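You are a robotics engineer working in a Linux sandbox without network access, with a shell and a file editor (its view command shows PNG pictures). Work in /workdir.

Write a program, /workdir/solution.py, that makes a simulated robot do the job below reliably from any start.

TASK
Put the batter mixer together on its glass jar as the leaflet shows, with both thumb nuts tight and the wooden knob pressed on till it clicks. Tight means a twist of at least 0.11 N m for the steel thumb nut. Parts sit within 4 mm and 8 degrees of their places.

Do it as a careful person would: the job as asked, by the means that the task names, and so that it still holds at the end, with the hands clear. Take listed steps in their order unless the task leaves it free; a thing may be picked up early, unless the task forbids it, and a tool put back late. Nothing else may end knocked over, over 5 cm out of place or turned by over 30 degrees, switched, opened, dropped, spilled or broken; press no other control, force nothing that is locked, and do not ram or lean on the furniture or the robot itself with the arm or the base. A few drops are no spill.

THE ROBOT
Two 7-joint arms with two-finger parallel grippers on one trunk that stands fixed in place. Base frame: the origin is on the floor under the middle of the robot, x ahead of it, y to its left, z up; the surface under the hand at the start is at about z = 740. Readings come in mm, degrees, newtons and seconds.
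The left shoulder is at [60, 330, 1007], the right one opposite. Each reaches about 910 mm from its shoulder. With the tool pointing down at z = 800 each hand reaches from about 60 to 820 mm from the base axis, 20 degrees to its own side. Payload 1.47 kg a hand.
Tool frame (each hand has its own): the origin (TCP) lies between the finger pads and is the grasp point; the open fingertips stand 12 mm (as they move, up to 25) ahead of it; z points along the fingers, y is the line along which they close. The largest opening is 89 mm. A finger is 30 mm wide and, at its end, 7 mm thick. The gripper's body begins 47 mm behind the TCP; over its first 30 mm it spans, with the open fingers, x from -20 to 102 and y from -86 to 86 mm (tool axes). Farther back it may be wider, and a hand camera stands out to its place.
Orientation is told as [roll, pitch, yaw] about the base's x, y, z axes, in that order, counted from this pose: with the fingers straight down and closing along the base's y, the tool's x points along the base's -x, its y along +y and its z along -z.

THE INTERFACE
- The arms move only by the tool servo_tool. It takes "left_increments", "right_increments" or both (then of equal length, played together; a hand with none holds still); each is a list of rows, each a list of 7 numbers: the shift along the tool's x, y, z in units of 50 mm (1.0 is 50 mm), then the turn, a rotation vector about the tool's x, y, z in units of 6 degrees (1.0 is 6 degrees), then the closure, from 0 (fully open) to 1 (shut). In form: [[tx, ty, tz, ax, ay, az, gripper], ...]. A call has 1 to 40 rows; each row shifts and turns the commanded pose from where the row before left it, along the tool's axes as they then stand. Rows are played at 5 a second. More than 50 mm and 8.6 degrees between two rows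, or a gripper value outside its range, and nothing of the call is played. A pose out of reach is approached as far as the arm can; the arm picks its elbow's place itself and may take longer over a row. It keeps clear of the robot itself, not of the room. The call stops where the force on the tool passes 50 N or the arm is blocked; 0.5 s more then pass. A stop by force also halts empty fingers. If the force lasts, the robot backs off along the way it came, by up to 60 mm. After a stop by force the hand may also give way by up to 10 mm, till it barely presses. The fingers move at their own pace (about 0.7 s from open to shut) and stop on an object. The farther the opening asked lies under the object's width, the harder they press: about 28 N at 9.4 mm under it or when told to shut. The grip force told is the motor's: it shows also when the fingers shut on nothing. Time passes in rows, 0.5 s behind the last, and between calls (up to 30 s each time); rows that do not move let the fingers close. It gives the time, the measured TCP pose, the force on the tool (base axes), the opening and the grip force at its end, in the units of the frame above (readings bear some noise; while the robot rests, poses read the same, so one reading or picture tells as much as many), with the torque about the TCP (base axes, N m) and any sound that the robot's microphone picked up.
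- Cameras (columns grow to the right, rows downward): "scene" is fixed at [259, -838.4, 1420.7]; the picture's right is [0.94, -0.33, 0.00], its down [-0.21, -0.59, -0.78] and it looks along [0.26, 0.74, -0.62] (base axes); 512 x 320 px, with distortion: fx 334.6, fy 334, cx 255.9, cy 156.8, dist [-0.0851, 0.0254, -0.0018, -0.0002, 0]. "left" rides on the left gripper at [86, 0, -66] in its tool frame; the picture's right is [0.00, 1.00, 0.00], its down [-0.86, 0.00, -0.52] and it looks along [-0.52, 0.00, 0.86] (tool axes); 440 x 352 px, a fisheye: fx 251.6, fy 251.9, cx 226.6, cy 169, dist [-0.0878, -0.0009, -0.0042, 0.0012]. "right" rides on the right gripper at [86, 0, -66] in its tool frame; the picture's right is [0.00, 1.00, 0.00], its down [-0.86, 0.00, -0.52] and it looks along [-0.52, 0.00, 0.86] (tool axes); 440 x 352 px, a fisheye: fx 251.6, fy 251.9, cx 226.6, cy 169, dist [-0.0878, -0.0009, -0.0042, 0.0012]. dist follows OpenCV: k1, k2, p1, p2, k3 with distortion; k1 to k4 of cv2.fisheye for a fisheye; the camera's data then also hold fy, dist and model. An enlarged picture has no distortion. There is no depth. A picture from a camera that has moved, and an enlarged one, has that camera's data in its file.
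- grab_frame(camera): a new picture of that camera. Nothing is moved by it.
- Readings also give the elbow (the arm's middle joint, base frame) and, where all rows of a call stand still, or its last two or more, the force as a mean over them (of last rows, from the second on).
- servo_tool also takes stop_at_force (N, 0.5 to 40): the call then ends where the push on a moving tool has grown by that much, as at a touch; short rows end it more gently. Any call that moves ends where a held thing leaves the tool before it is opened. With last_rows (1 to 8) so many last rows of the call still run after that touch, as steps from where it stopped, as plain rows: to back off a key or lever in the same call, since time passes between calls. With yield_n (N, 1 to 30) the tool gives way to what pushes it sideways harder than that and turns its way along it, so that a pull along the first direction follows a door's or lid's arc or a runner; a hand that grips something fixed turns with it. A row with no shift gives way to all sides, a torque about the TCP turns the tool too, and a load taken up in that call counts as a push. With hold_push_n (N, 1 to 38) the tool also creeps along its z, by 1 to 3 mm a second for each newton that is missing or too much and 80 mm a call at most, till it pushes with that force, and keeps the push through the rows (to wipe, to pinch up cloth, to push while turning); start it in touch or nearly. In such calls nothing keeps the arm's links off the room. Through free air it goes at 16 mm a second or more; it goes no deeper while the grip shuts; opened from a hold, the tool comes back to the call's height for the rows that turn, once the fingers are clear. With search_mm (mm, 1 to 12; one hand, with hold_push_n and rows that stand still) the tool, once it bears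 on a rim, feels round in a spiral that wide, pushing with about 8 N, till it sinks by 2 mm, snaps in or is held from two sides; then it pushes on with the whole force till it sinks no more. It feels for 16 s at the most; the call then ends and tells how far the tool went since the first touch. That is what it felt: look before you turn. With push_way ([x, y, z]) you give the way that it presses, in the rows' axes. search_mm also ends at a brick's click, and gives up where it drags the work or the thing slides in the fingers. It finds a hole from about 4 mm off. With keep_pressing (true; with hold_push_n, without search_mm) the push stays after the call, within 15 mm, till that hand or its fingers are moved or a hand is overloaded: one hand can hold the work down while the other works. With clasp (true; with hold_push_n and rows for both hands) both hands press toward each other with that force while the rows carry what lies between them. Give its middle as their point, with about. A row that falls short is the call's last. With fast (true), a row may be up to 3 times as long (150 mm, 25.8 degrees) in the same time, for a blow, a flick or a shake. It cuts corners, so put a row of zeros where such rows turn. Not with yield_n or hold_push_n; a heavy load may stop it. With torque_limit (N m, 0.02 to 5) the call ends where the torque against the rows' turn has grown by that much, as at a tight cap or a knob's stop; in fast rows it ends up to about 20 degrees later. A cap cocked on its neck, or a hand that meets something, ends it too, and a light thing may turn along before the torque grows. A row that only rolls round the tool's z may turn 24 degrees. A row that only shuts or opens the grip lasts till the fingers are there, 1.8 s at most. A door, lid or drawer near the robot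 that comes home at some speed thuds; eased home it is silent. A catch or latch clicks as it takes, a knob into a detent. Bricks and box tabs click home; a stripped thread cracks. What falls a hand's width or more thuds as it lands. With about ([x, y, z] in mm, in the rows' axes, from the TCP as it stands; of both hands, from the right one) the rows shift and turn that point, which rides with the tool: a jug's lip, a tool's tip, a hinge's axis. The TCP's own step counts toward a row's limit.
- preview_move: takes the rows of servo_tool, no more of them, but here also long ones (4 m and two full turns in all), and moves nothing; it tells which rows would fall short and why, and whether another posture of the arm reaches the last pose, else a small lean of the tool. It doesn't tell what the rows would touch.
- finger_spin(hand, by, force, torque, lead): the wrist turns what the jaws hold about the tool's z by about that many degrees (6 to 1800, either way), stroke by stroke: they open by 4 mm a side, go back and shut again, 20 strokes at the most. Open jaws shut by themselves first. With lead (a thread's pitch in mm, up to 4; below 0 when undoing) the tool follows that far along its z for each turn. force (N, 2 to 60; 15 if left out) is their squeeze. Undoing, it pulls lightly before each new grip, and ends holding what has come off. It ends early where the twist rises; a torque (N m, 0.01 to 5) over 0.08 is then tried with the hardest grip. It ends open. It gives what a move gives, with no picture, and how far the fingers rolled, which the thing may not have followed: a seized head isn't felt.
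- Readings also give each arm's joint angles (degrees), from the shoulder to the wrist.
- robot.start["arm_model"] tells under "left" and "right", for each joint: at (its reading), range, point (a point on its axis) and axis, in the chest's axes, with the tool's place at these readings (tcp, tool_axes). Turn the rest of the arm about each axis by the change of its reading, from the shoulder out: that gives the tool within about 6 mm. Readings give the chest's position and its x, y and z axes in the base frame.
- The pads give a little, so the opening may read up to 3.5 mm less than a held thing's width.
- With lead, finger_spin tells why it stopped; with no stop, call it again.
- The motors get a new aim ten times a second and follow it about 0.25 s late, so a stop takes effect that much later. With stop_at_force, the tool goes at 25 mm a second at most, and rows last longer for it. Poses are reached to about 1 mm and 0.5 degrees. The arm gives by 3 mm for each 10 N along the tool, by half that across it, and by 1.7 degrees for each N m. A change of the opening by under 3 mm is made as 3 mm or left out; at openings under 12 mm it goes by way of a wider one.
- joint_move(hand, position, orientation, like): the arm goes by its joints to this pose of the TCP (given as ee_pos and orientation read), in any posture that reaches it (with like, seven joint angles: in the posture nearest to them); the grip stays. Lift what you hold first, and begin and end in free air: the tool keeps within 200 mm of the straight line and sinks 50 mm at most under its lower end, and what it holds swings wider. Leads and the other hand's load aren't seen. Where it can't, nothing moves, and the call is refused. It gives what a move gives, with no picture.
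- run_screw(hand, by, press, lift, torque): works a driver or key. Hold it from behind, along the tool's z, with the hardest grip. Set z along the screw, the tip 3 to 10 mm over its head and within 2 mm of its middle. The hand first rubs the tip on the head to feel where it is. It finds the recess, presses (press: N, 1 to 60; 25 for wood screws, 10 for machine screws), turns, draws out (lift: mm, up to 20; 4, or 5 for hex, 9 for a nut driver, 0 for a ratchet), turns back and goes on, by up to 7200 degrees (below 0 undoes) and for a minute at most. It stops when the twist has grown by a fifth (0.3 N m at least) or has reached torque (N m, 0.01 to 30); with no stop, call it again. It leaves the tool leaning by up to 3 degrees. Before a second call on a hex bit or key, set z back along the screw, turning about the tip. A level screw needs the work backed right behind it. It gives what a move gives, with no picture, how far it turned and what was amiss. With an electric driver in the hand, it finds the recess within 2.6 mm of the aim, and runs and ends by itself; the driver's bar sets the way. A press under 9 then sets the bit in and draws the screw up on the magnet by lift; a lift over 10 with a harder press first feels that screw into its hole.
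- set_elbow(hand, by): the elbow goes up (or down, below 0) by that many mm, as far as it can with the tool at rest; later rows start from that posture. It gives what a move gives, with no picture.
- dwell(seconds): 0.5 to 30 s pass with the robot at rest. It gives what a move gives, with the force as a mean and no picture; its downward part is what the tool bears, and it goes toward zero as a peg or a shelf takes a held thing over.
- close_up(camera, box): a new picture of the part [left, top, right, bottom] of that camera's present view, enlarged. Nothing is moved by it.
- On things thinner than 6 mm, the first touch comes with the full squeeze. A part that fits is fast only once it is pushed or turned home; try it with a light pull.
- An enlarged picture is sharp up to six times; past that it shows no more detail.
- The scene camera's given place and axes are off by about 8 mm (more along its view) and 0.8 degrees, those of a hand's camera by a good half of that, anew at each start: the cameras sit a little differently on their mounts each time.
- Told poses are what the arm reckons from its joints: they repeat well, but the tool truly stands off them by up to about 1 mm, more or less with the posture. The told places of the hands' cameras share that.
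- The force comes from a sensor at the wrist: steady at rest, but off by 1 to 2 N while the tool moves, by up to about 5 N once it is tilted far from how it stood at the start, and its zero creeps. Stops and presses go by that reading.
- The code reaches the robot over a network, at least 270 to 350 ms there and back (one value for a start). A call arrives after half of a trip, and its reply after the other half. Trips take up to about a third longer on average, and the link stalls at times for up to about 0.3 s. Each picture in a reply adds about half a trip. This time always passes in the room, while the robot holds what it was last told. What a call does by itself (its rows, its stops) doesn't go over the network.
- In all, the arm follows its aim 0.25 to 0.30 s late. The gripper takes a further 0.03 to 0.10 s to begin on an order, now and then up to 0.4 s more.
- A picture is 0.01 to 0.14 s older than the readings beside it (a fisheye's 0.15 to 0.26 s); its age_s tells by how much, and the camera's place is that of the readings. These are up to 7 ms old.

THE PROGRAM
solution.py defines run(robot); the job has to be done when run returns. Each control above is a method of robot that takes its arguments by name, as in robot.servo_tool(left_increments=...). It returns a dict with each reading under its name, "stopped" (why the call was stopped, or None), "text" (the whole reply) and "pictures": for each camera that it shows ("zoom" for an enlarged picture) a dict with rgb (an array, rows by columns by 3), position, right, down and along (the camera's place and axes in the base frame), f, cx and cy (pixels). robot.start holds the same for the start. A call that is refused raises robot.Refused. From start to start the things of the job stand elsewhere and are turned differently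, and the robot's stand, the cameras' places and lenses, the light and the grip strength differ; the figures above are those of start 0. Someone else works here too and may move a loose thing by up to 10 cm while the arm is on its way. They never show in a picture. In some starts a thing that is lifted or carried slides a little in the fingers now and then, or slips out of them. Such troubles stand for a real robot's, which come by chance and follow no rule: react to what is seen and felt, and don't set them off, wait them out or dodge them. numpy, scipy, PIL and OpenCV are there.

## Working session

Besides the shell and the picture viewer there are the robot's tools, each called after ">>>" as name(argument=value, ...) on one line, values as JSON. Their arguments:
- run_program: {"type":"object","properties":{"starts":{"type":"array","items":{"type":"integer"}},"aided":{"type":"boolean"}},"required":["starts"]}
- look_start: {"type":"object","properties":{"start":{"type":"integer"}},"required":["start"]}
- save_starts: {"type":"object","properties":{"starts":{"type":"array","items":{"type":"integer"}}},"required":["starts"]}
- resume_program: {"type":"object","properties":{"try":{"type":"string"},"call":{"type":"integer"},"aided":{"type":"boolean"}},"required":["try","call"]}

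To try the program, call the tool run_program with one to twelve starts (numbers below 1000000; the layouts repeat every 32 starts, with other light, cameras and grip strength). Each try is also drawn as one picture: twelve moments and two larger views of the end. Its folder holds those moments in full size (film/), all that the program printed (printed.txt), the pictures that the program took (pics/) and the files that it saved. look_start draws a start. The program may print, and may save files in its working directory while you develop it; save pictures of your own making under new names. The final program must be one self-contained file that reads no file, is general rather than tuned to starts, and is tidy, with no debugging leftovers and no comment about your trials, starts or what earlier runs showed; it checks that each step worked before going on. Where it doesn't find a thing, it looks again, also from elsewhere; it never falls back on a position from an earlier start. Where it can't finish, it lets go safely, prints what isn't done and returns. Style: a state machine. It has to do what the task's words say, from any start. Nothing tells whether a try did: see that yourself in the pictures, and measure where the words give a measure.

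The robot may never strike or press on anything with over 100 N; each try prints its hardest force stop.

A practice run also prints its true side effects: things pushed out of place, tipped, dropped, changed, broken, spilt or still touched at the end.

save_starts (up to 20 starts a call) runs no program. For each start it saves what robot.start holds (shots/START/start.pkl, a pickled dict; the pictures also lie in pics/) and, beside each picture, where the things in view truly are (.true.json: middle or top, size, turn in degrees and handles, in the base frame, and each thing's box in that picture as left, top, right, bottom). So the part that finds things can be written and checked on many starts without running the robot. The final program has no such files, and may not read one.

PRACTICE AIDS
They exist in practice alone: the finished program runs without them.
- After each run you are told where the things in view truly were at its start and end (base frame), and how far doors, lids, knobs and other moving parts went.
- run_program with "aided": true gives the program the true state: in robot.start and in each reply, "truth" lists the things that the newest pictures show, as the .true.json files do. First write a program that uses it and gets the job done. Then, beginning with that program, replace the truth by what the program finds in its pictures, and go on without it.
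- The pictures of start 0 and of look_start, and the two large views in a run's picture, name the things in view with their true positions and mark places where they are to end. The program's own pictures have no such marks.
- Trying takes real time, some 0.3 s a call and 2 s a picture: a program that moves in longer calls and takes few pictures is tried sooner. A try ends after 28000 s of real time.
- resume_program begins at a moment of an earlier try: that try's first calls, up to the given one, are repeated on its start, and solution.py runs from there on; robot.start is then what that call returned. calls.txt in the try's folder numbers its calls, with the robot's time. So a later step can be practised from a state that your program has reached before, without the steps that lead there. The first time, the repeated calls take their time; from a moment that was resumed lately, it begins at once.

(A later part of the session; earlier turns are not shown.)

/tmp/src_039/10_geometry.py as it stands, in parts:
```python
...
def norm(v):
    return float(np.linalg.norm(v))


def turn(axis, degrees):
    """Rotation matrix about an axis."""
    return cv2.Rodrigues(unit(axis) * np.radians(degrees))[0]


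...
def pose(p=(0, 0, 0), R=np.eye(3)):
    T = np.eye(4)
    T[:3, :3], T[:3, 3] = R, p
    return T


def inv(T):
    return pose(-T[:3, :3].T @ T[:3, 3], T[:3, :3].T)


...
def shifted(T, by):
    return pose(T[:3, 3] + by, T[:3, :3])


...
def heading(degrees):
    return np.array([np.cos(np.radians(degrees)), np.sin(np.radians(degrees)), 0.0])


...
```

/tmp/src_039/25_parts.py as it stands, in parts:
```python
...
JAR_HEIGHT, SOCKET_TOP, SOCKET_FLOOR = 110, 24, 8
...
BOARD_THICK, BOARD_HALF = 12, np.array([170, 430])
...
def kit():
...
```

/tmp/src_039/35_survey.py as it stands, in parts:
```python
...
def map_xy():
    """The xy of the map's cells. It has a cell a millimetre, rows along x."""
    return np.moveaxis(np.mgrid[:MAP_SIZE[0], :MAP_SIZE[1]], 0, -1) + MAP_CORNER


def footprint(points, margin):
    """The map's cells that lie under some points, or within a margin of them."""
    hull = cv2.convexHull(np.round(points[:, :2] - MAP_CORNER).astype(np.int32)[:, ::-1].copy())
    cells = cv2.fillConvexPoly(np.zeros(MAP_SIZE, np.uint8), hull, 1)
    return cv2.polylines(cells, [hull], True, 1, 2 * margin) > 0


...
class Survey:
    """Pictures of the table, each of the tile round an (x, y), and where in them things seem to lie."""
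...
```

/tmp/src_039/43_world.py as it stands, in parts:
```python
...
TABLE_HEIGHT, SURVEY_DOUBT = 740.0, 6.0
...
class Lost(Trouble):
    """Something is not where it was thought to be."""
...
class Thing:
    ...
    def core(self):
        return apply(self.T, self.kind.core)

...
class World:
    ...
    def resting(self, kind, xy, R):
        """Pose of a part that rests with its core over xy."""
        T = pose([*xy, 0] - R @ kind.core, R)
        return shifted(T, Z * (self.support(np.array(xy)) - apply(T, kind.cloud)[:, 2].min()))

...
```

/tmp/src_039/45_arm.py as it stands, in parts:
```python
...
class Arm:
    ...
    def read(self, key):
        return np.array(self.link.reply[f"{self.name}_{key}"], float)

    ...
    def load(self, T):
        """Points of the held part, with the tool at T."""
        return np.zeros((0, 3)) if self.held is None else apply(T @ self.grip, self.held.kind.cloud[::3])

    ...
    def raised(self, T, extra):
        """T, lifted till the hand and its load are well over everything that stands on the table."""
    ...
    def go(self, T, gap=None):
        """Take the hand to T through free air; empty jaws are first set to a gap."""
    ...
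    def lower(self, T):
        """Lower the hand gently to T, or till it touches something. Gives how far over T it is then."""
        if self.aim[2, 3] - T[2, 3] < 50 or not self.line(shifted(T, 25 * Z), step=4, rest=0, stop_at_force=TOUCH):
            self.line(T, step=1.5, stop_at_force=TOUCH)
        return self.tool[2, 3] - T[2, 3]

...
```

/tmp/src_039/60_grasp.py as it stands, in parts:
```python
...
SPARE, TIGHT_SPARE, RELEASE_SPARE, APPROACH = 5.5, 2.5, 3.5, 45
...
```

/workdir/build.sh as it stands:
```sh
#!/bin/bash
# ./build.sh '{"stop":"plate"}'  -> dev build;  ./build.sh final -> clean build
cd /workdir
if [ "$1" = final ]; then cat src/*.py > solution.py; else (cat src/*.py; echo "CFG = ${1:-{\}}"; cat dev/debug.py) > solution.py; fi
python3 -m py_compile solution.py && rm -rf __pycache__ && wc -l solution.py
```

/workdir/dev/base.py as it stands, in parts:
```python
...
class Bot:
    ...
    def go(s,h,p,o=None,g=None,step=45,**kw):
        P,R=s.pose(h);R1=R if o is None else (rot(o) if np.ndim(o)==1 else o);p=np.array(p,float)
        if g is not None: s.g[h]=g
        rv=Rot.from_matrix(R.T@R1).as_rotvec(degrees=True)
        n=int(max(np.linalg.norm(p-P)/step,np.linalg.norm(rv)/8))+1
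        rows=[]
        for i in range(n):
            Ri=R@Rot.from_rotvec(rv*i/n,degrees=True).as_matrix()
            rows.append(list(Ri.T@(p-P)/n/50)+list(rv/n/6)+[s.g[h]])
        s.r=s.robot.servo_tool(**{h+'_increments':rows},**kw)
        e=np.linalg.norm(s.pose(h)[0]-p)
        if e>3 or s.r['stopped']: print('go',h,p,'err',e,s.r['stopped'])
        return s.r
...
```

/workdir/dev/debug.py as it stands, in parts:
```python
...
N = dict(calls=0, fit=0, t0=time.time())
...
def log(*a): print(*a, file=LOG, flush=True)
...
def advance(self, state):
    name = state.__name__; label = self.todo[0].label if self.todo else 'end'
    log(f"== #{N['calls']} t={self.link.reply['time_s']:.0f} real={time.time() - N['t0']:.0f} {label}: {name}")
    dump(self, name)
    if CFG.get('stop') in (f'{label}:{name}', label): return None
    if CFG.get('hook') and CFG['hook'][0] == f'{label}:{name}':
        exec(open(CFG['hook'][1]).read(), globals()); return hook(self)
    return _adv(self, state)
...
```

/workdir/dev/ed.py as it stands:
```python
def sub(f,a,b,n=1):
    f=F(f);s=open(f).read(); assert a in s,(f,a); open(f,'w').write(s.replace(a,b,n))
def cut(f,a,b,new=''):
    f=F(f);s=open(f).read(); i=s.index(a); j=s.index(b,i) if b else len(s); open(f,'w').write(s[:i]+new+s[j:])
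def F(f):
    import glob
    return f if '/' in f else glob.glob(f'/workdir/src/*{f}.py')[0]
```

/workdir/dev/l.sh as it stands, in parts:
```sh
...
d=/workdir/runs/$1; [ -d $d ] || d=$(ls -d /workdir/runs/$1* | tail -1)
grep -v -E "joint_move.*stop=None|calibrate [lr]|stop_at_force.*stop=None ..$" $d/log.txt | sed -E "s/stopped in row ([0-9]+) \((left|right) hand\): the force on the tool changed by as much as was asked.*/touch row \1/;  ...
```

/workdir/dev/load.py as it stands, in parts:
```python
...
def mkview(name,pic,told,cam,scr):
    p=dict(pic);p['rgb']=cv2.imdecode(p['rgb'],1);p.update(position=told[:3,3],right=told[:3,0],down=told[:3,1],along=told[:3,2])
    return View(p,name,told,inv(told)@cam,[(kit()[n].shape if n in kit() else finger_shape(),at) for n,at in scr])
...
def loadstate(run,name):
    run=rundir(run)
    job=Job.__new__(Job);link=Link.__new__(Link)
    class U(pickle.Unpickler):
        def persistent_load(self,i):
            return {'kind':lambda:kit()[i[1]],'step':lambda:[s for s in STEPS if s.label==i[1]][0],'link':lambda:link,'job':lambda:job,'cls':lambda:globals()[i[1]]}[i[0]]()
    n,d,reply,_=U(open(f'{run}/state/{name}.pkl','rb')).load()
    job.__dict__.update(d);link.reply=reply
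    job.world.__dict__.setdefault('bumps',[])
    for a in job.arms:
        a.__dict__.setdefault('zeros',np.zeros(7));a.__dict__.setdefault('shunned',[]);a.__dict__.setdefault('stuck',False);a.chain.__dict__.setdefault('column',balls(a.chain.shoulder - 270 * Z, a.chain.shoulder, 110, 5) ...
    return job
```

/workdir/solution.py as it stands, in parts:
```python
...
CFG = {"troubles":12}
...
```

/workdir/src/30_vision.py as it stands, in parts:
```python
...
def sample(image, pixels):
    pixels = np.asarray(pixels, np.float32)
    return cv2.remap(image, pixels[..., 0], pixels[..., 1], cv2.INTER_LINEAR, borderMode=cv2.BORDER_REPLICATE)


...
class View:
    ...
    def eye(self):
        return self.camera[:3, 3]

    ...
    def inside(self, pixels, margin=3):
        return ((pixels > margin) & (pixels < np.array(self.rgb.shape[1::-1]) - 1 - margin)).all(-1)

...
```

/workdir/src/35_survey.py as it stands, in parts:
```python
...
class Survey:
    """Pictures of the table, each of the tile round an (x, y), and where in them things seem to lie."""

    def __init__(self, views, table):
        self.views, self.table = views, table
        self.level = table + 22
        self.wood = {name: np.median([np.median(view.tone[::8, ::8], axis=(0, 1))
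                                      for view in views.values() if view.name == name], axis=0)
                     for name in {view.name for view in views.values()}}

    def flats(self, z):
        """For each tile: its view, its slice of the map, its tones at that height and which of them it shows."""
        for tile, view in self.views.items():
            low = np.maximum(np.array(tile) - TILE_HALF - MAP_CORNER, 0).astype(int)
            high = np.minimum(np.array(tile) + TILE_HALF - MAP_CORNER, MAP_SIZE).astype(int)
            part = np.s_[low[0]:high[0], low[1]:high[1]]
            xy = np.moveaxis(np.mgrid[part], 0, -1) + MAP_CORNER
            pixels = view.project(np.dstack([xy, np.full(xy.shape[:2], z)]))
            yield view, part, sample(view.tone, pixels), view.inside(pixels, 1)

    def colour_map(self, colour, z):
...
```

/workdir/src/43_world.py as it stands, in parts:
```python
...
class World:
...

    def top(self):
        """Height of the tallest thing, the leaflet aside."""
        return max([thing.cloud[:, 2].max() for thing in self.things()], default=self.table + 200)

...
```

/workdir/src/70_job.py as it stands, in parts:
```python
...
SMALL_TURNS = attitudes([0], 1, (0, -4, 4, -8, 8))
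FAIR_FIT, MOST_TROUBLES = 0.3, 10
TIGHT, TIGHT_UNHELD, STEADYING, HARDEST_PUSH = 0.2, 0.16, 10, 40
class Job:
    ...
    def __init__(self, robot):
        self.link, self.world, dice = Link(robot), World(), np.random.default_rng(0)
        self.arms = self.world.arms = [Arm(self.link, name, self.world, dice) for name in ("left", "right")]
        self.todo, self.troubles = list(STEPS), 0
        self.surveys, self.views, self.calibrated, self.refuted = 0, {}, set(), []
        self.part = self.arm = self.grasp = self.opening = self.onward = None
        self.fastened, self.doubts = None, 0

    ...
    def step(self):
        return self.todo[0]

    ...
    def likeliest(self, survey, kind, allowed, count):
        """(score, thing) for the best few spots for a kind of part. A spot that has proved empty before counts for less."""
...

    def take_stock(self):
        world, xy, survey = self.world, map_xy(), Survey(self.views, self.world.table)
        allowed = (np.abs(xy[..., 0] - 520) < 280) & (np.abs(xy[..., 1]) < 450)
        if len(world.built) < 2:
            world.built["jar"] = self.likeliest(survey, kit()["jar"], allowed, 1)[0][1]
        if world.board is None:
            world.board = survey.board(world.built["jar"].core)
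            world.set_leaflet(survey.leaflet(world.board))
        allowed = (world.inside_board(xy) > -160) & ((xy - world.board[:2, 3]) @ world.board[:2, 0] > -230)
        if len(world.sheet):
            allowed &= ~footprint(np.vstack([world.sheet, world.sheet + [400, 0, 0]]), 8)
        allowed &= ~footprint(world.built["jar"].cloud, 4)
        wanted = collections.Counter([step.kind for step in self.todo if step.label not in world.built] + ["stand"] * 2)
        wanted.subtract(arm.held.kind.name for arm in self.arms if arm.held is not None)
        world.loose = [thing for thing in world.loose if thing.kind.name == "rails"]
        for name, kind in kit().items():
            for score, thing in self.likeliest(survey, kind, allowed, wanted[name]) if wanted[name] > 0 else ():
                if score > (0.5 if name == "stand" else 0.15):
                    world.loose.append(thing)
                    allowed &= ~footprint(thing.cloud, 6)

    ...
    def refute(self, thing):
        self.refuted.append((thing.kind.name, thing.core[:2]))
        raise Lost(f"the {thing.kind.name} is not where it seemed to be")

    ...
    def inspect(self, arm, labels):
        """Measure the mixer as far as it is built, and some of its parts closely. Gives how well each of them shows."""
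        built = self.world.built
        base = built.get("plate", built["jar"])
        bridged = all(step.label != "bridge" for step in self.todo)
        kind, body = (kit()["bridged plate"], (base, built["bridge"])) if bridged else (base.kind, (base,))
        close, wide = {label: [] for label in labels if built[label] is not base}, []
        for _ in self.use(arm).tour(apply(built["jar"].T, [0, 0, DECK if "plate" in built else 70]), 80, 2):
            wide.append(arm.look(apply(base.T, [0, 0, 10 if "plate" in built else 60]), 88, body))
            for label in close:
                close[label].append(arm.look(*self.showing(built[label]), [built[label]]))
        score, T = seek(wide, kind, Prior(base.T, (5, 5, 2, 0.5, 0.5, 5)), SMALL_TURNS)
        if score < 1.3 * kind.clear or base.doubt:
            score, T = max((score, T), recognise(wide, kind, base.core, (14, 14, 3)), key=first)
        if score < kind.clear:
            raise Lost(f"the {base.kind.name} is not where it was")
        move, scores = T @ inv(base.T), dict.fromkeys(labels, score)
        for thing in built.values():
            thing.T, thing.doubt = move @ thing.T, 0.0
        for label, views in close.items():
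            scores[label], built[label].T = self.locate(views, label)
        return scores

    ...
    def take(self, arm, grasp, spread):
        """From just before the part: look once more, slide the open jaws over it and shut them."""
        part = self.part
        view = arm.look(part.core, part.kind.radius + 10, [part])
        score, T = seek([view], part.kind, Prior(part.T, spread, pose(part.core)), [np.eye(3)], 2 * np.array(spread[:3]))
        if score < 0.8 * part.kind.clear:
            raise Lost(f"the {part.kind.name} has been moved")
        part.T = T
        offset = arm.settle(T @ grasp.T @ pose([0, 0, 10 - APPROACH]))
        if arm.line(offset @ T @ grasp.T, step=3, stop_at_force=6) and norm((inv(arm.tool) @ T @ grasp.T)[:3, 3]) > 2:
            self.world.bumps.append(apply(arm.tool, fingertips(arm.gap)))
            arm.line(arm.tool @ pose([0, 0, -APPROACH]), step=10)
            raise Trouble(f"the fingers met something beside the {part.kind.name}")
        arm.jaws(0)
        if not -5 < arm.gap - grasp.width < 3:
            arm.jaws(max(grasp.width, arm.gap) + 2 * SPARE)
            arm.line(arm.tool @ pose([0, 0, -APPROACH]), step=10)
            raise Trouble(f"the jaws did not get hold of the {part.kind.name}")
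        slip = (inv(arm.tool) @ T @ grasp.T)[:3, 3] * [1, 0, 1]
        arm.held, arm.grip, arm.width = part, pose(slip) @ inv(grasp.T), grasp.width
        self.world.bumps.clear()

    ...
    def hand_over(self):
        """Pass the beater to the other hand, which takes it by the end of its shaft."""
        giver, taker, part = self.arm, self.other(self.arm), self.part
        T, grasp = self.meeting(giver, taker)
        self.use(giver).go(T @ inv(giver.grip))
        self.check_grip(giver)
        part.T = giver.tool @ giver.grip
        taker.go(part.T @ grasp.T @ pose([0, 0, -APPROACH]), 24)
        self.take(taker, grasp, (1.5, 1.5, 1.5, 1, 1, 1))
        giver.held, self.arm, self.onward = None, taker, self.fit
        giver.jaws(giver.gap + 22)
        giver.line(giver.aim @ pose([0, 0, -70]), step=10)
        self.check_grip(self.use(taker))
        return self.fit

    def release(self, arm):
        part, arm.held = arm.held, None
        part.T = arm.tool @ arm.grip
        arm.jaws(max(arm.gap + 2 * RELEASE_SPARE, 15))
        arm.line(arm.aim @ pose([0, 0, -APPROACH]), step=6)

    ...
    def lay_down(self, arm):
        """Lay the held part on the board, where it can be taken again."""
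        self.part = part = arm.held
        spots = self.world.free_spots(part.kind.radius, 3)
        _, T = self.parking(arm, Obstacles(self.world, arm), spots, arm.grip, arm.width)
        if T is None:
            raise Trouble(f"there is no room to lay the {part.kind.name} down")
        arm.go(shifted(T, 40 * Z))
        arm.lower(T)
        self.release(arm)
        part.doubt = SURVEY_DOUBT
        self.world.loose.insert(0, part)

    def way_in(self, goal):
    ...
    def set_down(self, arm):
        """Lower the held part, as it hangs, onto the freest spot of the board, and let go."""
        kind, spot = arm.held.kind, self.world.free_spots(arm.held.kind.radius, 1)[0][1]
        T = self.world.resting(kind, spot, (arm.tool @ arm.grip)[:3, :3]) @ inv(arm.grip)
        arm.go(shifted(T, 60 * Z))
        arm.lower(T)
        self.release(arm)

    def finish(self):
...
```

View /workdir/dev/m.png

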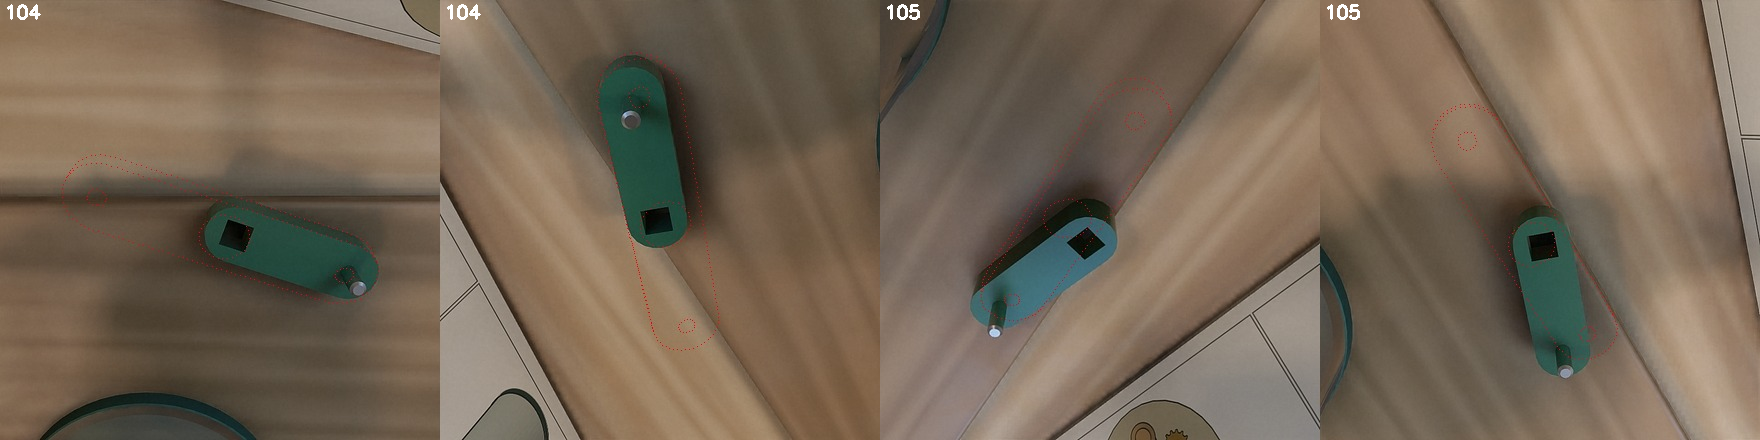

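```bash
cd /workdir; cat > /tmp/e2.py <<'E'
exec(open('/workdir/dev/ed.py').read())
# lay down from high up
sub('job','''        arm.go(shifted(T, 40 * Z))
        arm.lower(T)
        self.release(arm)
        part.doubt = SURVEY_DOUBT
        self.world.loose.insert(0, part)
''','''        self.put_down(arm, T)

    def put_down(self, arm, T):
        """Carry the held part high, for it may dangle; lower it at T till it touches, and let go."""
        part = arm.held
        for S in (arm.tool, T):
            with contextlib.suppress(Blocked):
                arm.go(arm.raised(S, part.kind.radius / 2))
        arm.go(shifted(T, (30 + part.kind.radius) * Z))
        early = arm.lower(T)
        self.release(arm)
        part.doubt = SURVEY_DOUBT
        self.world.loose.insert(0, part)
        if early > 15:
            raise Lost(f"the {part.kind.name} came down otherwise than planned")
''')
sub('job','''        T = self.world.resting(kind, spot, (arm.tool @ arm.grip)[:3, :3]) @ inv(arm.grip)
        arm.go(shifted(T, 60 * Z))
        arm.lower(T)
        self.release(arm)
''','''        self.put_down(arm, self.world.resting(kind, spot, (arm.tool @ arm.grip)[:3, :3]) @ inv(arm.grip))
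''')
sub('job','''        if score < 0.8 * part.kind.clear:
            raise Lost(f"the {part.kind.name} has been moved")
''','''        if score < 0.8 * part.kind.clear:
            raise (Lost if part in self.world.loose else Trouble)(f"the {part.kind.name} has shifted")
''')
sub('job','''        taker.go(part.T @ grasp.T @ pose([0, 0, -APPROACH]), 24)
''','''        taker.go(part.T @ grasp.T @ pose([0, 0, -APPROACH]), 24)
        self.onward = self.park
''')
# moved mixer
sub('job','''        world, xy, survey = self.world, map_xy(), Survey(self.views, self.world.table)
        allowed = (np.abs(xy[..., 0] - 520) < 280) & (np.abs(xy[..., 1]) < 450)
        if len(world.built) < 2:
            world.built["jar"] = self.likeliest(survey, kit()["jar"], allowed, 1)[0][1]
''','''        world, xy = self.world, map_xy()
        if len(world.built) < 2 or world.base().doubt:
            self.find_mixer((np.abs(xy[..., 0] - 520) < 280) & (np.abs(xy[..., 1]) < 450))
        survey = Survey(self.views, world.table, world.lid())
''')
sub('job','''    def take_stock(self):
''','''    def find_mixer(self, allowed):
        """Find the jar, or the plate once it lies on it, and take all that is built to stand there."""
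        world, lidded = self.world, "plate" in self.world.built
        survey = Survey(self.views, world.table + (JAR_HEIGHT - BOARD_THICK / 2) * lidded)
        found = self.likeliest(survey, kit()["plate" if lidded else "jar"], allowed, 1)[0][1]
        if len(world.built) < 2:
            world.built["jar"] = found
        world.move_mixer(pose((found.core - world.base().core) * [1, 1, 0]), SURVEY_DOUBT)

    def take_stock(self):
''')
sub('job','''        built = self.world.built
        base = built.get("plate", built["jar"])
''','''        built, base = self.world.built, self.world.base()
''')
sub('job','''            raise Lost(f"the {base.kind.name} is not where it was")
        move, scores = T @ inv(base.T), dict.fromkeys(labels, score)
        for thing in built.values():
            thing.T, thing.doubt = move @ thing.T, 0.0
''','''            if base.doubt:
                self.refute(base)
            base.doubt = SURVEY_DOUBT
            raise Lost(f"the {base.kind.name} is not where it was")
        self.world.move_mixer(T @ inv(base.T), 0.0)
        scores = dict.fromkeys(labels, score)
''')
sub('world','''    def top(self):
''','''    def base(self):
        """The part by which the mixer's place is known."""
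        return self.built.get("plate", self.built["jar"])

    def lid(self):
        """Points of the plate and of what sits on it."""
        return [point for thing in self.built.values() if "plate" in self.built
                for point in thing.cloud if point[2] > self.built["plate"].T[2, 3]]

    def move_mixer(self, move, doubt):
        for thing in self.built.values():
            thing.T, thing.doubt = move @ thing.T, doubt

    def top(self):
''')
sub('survey','''    """Pictures of the table, each of the tile round an (x, y), and where in them things seem to lie."""

    def __init__(self, views, table):
        self.views, self.table = views, table
''','''    """Pictures of the table, each of the tile round an (x, y), and where in them things seem to lie.

    What lies behind the points of `cover` does not count as shown.
    """

    def __init__(self, views, table, cover=()):
        self.views, self.table, self.cover = views, table, np.array(cover)
''')
sub('survey','''            yield view, part, sample(view.tone, pixels), view.inside(pixels, 1)
''','''            seen = view.inside(pixels, 1)
            if len(self.cover):
                shadow = view.eye + (self.cover - view.eye) * (z - view.eye[2]) / (self.cover[:, 2:] - view.eye[2])
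                seen &= ~footprint(shadow, 3)[part]
            yield view, part, sample(view.tone, pixels), seen
''')
E
python3 /tmp/e2.py; ls runs/039_start28/survey*; ls runs/039_start28/state | tail -8; cat > /tmp/h4.py <<'E'
exec(open('/workdir/dev/load.py').read())
def lastsurvey(run):
    out=[]
    sts=sorted(glob.glob(f'/workdir/runs/{run}/state/*_survey.pkl'),key=lambda f:int(os.path.basename(f).split('_')[0]))
    for i,f in enumerate(sts):
        p=f'/workdir/runs/{run}/survey{i+1}.pkl'
        if os.path.exists(p): out.append((os.path.basename(f)[:-4],p))
    return out
for run in sys.argv[1:]:
  for st,p in lastsurvey(run)[1:][:4]:
    job=loadstate(run,st); job.views={t:mkview(*v) for t,v in pickle.load(open(p,'rb')).items()}
    if len(job.world.built)<2: continue
    true=job.world.base().core.copy(); job.refuted=[]
    job.world.move_mixer(pose([40,-30,0]),6.); t=time.time()
    job.take_stock()
    print(run,st,job.step.label,job.world.base().kind.name,'err',job.world.base().core-true,'%.0fs'%(time.time()-t),'; '.join(f'{t.kind.name} {t.core[0]:.0f},{t.core[1]:.0f}' for t in job.world.loose),flush=True)
E
export OMP_NUM_THREADS=1; python3 /tmp/h4.py 039_start28 039_start4 039_start24 035_start14 035_start5 035_start9 035_start18 035_start19
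```

```text
runs/039_start28/survey1.pkl
runs/039_start28/survey10.pkl
runs/039_start28/survey11.pkl
runs/039_start28/survey12.pkl
runs/039_start28/survey13.pkl
runs/039_start28/survey2.pkl
runs/039_start28/survey3.pkl
runs/039_start28/survey4.pkl
runs/039_start28/survey5.pkl
runs/039_start28/survey6.pkl
runs/039_start28/survey7.pkl
runs/039_start28/survey8.pkl
runs/039_start28/survey9.pkl
891_survey.pkl
923_choose.pkl
923_find.pkl
936_survey.pkl
968_choose.pkl
968_find.pkl
97_hand_over.pkl
983_survey.pkl
039_start28 157_survey beater 2 jar err [-1.28 -1.33  0.  ] 17s rails 519,-230; plate 359,234; red gear 615,-372; bridge 520,-231; crank 315,-229; brass gear 630,-129; brass gear 576,-143; beater 537,185; thumb nut 405,-379; thumb nut 530,-447; knob 482,-180; stand 606,226; stand 608,139
039_start28 264_survey plate jar err [-188.31 -208.28    0.  ] 13s rails 519,-230; plate 357,232; red gear 614,-373; bridge 520,-228; crank 499,-185; brass gear 632,-129; brass gear 578,-143; thumb nut 401,-378; thumb nut 529,-448; knob 483,-176; stand 606,225; stand 606,140
039_start28 477_survey red gear plate err [ 1.33 -1.51  0.  ] 10s rails 519,-230; red gear 588,-248; bridge 519,-229; crank 314,-233; thumb nut 402,-378; thumb nut 529,-447; knob 483,-179; stand 605,226; stand 606,140
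039_start28 753_survey crank plate err [ 1.18 -0.31  0.  ] 6s rails 519,-230; crank 314,-230; knob 482,-179; stand 606,225; stand 608,138
039_start4 291_survey brass gear 1 plate err [-0.56 -0.24  0.  ] 13s rails 570,-279; red gear 684,-399; bridge 572,-282; crank 699,-139; brass gear 531,-271; brass gear 667,-36; thumb nut 563,-471; thumb nut 497,-480; knob 446,7; stand 655,176; stand 656,90
039_start4 342_survey brass gear 1 plate err [-0.56 -0.24  0.  ] 13s rails 570,-279; red gear 685,-400; bridge 708,-112; crank 570,-307; brass gear 666,-37; brass gear 533,-272; thumb nut 561,-469; thumb nut 496,-479; knob 446,9; stand 656,176; stand 655,90
039_start4 392_survey brass gear 1 plate err [-0.56 -1.24  0.  ] 14s rails 570,-279; red gear 685,-400; bridge 570,-280; crank 700,-138; brass gear 662,-36; brass gear 532,-271; thumb nut 561,-469; thumb nut 496,-478; knob 446,8; stand 655,175; stand 654,90
039_start4 509_survey brass gear 2 plate err [ 0.84 -0.41  0.  ] 13s rails 570,-279; red gear 683,-399; bridge 572,-282; crank 699,-139; brass gear 486,-313; thumb nut 563,-471; thumb nut 496,-480; knob 446,7; stand 655,175; stand 656,90
039_start24 175_survey beater 2 jar err [-4.6   2.68  0.  ] 17s rails 470,-80; plate 423,336; red gear 310,-258; bridge 469,-84; crank 550,-117; brass gear 568,90; brass gear 311,60; beater 350,-130; thumb nut 568,-215; thumb nut 478,-249; knob 593,-11; stand 556,374; stand 555,289
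035_start14 635_survey knob plate err [0.92 0.99 0.  ] 5s rails 469,-130; knob 553,242; stand 555,325
035_start14 676_survey knob plate err [-0.08 -0.01  0.  ] 5s rails 469,-130; knob 671,228; stand 555,325; stand 555,240
035_start14 724_survey knob plate err [-0.08  0.99  0.  ] 5s rails 469,-130; knob 555,326; stand 556,240
035_start14 765_survey knob plate err [ 0.92 -0.01  0.  ] 5s rails 469,-130; knob 553,242; stand 555,326
035_start9 500_survey thumb nut 2 plate err [ 0.51 -1.08  0.  ] 8s rails 420,-179; crank 239,74; thumb nut 266,-379; knob 614,-289; stand 505,275; stand 505,190
035_start19 408_survey thumb nut 1 plate err [ 0.4  -1.72  0.  ] 9s rails 570,-180; crank 451,-161; thumb nut 599,-368; thumb nut 537,-363; knob 764,-261; stand 655,276
035_start19 600_survey crank plate err [-0.14  0.37  0.  ] 6s rails 570,-180; crank 422,-246; knob 763,-262; stand 655,275; stand 657,191
035_start19 685_survey knob plate err [0.97 1.39 0.  ] 5s rails 570,-180; knob 764,-261; stand 657,276; stand 656,190
035_start19 737_survey knob plate err [-274.03   48.39    0.  ] 4s rails 570,-180; knob 764,-262; stand 655,276; stand 656,190
```

```bash
cd /workdir; cat > /tmp/e3.py <<'E'
exec(open('/workdir/dev/ed.py').read())
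cut('job','    def find_mixer(','        if world.board is None:','''    def find_mixer(self):
        """Find the jar, or the plate once it lies on it, and take all that is built to stand there."""
        world, xy, lidded = self.world, map_xy(), "plate" in self.world.built
        allowed = (np.abs(xy[..., 0] - 520) < 280) & (np.abs(xy[..., 1]) < 450)
        if self.site is not None:
            allowed &= np.linalg.norm(xy - self.site, axis=-1) < FARTHEST_SHIFT
        survey = Survey(self.views, world.table + (JAR_HEIGHT - BOARD_THICK / 2) * lidded)
        found = self.likeliest(survey, kit()["plate" if lidded else "jar"], allowed, 1)[0][1]
        if len(world.built) < 2:
            world.built["jar"] = found
        world.move_mixer(pose((found.core - world.base().core) * [1, 1, 0]), SURVEY_DOUBT)

    def take_stock(self):
        world, xy = self.world, map_xy()
        if len(world.built) < 2 or world.base().doubt:
            self.find_mixer()
        survey = Survey(self.views, world.table, world.lid())
''')
sub('job','''        scores = dict.fromkeys(labels, score)
''','''        self.site, scores = base.core[:2], dict.fromkeys(labels, score)
''')
sub('job','self.part = self.arm = self.grasp = self.opening = self.onward = None','self.part = self.arm = self.grasp = self.opening = self.onward = self.site = None')
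sub('job','FAIR_FIT, MOST_TROUBLES = 0.3, 10','FAIR_FIT, MOST_TROUBLES, FARTHEST_SHIFT = 0.3, 10, 130')
sub('/workdir/dev/load.py',"    job.world.__dict__.setdefault('bumps',[])\n","    job.world.__dict__.setdefault('bumps',[]);job.__dict__.setdefault('site',None)\n")
E
python3 /tmp/e3.py; sed -i 's/job.refuted=\[\]/job.refuted=[];job.site=true[:2]+[40,-30]/' /tmp/h4.py; export OMP_NUM_THREADS=1; python3 /tmp/h4.py 039_start28 035_start19 | cut -c1-150; sed -n 120,140p dev/debug.py
```

```text
039_start28 157_survey beater 2 jar err [-1.28 -1.33  0.  ] 17s rails 519,-230; plate 359,234; red gear 615,-372; bridge 520,-231; crank 315,-229; bra
039_start28 264_survey plate jar err [ 1.69 -0.28  0.  ] 13s rails 519,-230; plate 357,232; red gear 614,-373; bridge 520,-228; crank 315,-233; brass 
039_start28 477_survey red gear plate err [ 1.33 -1.51  0.  ] 9s rails 519,-230; red gear 588,-248; bridge 519,-229; crank 314,-233; thumb nut 402,-37
039_start28 753_survey crank plate err [ 1.18 -0.31  0.  ] 5s rails 519,-230; crank 314,-230; knob 482,-179; stand 606,225; stand 608,138
035_start19 408_survey thumb nut 1 plate err [ 0.4  -1.72  0.  ] 8s rails 570,-180; crank 451,-161; thumb nut 599,-368; thumb nut 537,-363; knob 764,-
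035_start19 600_survey crank plate err [-0.14  0.37  0.  ] 5s rails 570,-180; crank 422,-246; knob 763,-262; stand 655,275; stand 657,191
035_start19 685_survey knob plate err [0.97 1.39 0.  ] 4s rails 570,-180; knob 764,-261; stand 657,276; stand 656,190
035_start19 737_survey knob plate err [-0.03  0.39  0.  ] 4s rails 570,-180; knob 764,-262; stand 655,276; stand 656,190
def recover(self, t):
    N['troubles'] = N.get('troubles', 0) + 1
    log('!! ', [f.name for f in traceback.extract_tb(t.__traceback__)][1:], t)
    if N['troubles'] > CFG.get('troubles', 99): return None
    return _rec(self, t)
Job.recover = recover
def run(robot):
    if CFG.get('resume'):
        job = JOB[0] = Job.__new__(Job); job.link = Link(robot)
        name, d, reply, N['fit'] = U(open(CFG['resume'], 'rb')).load()
        job.fastened = None; job.doubts = 0; job.views = {}; job.__dict__.update(d); job.world.__dict__.setdefault('bumps', []); job.link.reply = {**reply, **robot.start}
        N['calls'] = int(os.path.basename(CFG['resume']).split('_')[0])
        if CFG.get('patch'): exec(CFG['patch'])
        state = getattr(job, CFG.get('state') or name)
        while state is not None: state = job.advance(state)
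    else:
        JOB[0] = Job(robot); JOB[0].run()
```

```bash
cd /workdir; for f in $(grep -l "held thing left" runs/*/log.txt); do grep -A1 -H "held thing left" $f | sed -E 's/runs\///; s/\/log.txt//; s/servo_tool//; s/F \[.*stop=stopped in//; s/\(.*hand\): the held.*one//; s/.<genexpr>., //g' | tr '\n' ' ' | sed 's/ -- /\n/g' | cut -c1-260; echo; done | grep -v '^$'
```

```text
030_start4:   #247  left {} pos [670.7 -29.8 820.2]  row 6  [] 030_start4-!!  ['pick', 'line', 'line', 'call'] the brass gear slipped out of the fingers 
033_start16:   #208  left {} pos [ 451.4  387.  1084.7]  row 17  ['heard: thud, thud'] 033_start16-!!  ['survey', 'use', 'go', 'go', 'leg', 'line', 'line', 'call'] the beater slipped out of the fingers 
033_start23:   #300  left {} pos [ 399.1  561.4 1101.7]  row 22  ['heard: thud, thud'] 033_start23-!!  ['survey', 'use', 'go', 'go', 'leg', 'line', 'line', 'call'] the beater slipped out of the fingers 
034_start20:   #291  right {} pos [ 585.2 -196.7  819.9]  row 6  [] 034_start20-!!  ['pick', 'line', 'line', 'call'] the brass gear slipped out of the fingers 
034_start23:   #407  left {} pos [ 469.3 -131.3  980.6]  row 7  ['heard: thud'] 034_start23-!!  ['fit', 'inspect', 'tour', 'go', 'go', 'leg', 'line', 'line', 'call'] the bridge slipped out of the fingers 
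035_start19:   #408  right {} pos [ 602.3 -377.7  824.8]  row 7  [] 035_start19-!!  ['pick', 'line', 'line', 'call'] the thumb nut slipped out of the fingers 
039_start24:   #175  left {} pos [ 365.9 -123.8  957.4]  row 7  ['heard: thud'] 039_start24-!!  ['park', 'lay_down', 'go', 'go', 'leg', 'line', 'line', 'call'] the beater slipped out of the fingers 
039_start28:   #157  left {} pos [497.9 183.5 846.7]  row 4  [] 039_start28-!!  ['hand_over', 'go', 'go', 'leg', 'line', 'line', 'call'] the beater slipped out of the fingers
039_start28:   #264  left {} pos [349.5 231.  831.1]  row 6  [] 039_start28-!!  ['pick', 'line', 'line', 'call'] the plate slipped out of the fingers
039_start28:   #477  right {} pos [ 567.5 -225.7  938. ]  row 8  ['heard: thud'] 039_start28-!!  ['fit', 'inspect', 'tour', 'go', 'go', 'leg', 'line', 'line', 'call'] the red gear slipped out of the fingers 
039_start3:   #203  left {} pos [ 361.4  460.7 1007.7]  row 8  ['heard: thud'] 039_start3-!!  ['hand_over', 'go', 'go', 'leg', 'line', 'line', 'call'] the beater slipped out of the fingers 
039_start4:   #291  right {} pos [ 523.5 -270.2  824.8]  row 7  [] 039_start4-!!  ['pick', 'line', 'line', 'call'] the brass gear slipped out of the fingers
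039_start4:   #342  right {} pos [ 525.2 -273.1  823.8]  row 7  [] 039_start4-!!  ['pick', 'line', 'line', 'call'] the brass gear slipped out of the fingers
039_start4:   #392  left {} pos [667.4 -28.3 822.7]  row 6  [] 039_start4-!!  ['pick', 'line', 'line', 'call'] the brass gear slipped out of the fingers
039_start4:   #659  right {} pos [ 568.3 -281.7  969.2]  row 6  ['heard: thud'] 039_start4-!!  ['fit', 'inspect', 'tour', 'go', 'go', 'leg', 'line', 'line', 'call'] the bridge slipped out of the fingers 
```

```bash
cd /workdir; cat > /tmp/e4.py <<'E'
exec(open('/workdir/dev/ed.py').read())
sub('/workdir/dev/debug.py',"    if CFG.get('hook') and","""    if CFG.get('fake') and name == 'fit' and not N.get('faked'):
        if 'fake' not in N: N['fake'] = np.random.default_rng(int(abs(self.world.built['jar'].core[:2]).sum()))
        if len(self.world.built) > 1 and N['fake'].random() < 0.18:
            N['faked'] = True; d = heading(N['fake'].random() * 360) * (30 + 50 * N['fake'].random()); c = self.world.built['jar'].core
            self.world.move_mixer(pose(c + d, turn(Z, N['fake'].normal(0, 15))) @ pose(-c), 0.0); self.site = self.world.base().core[:2]; log('   FAKE SHIFT', d)
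    if CFG.get('hook') and""")
sub('/workdir/dev/debug.py',"job.fastened = None; job.doubts = 0;","job.fastened = job.site = None; job.doubts = 0;")
E
python3 /tmp/e4.py; ./build.sh '{"troubles":14,"fake":1}'; df -h /workdir | tail -1
```

```text
2404 solution.py
/dev/vda        252G  7.5G   74G  10% /
```

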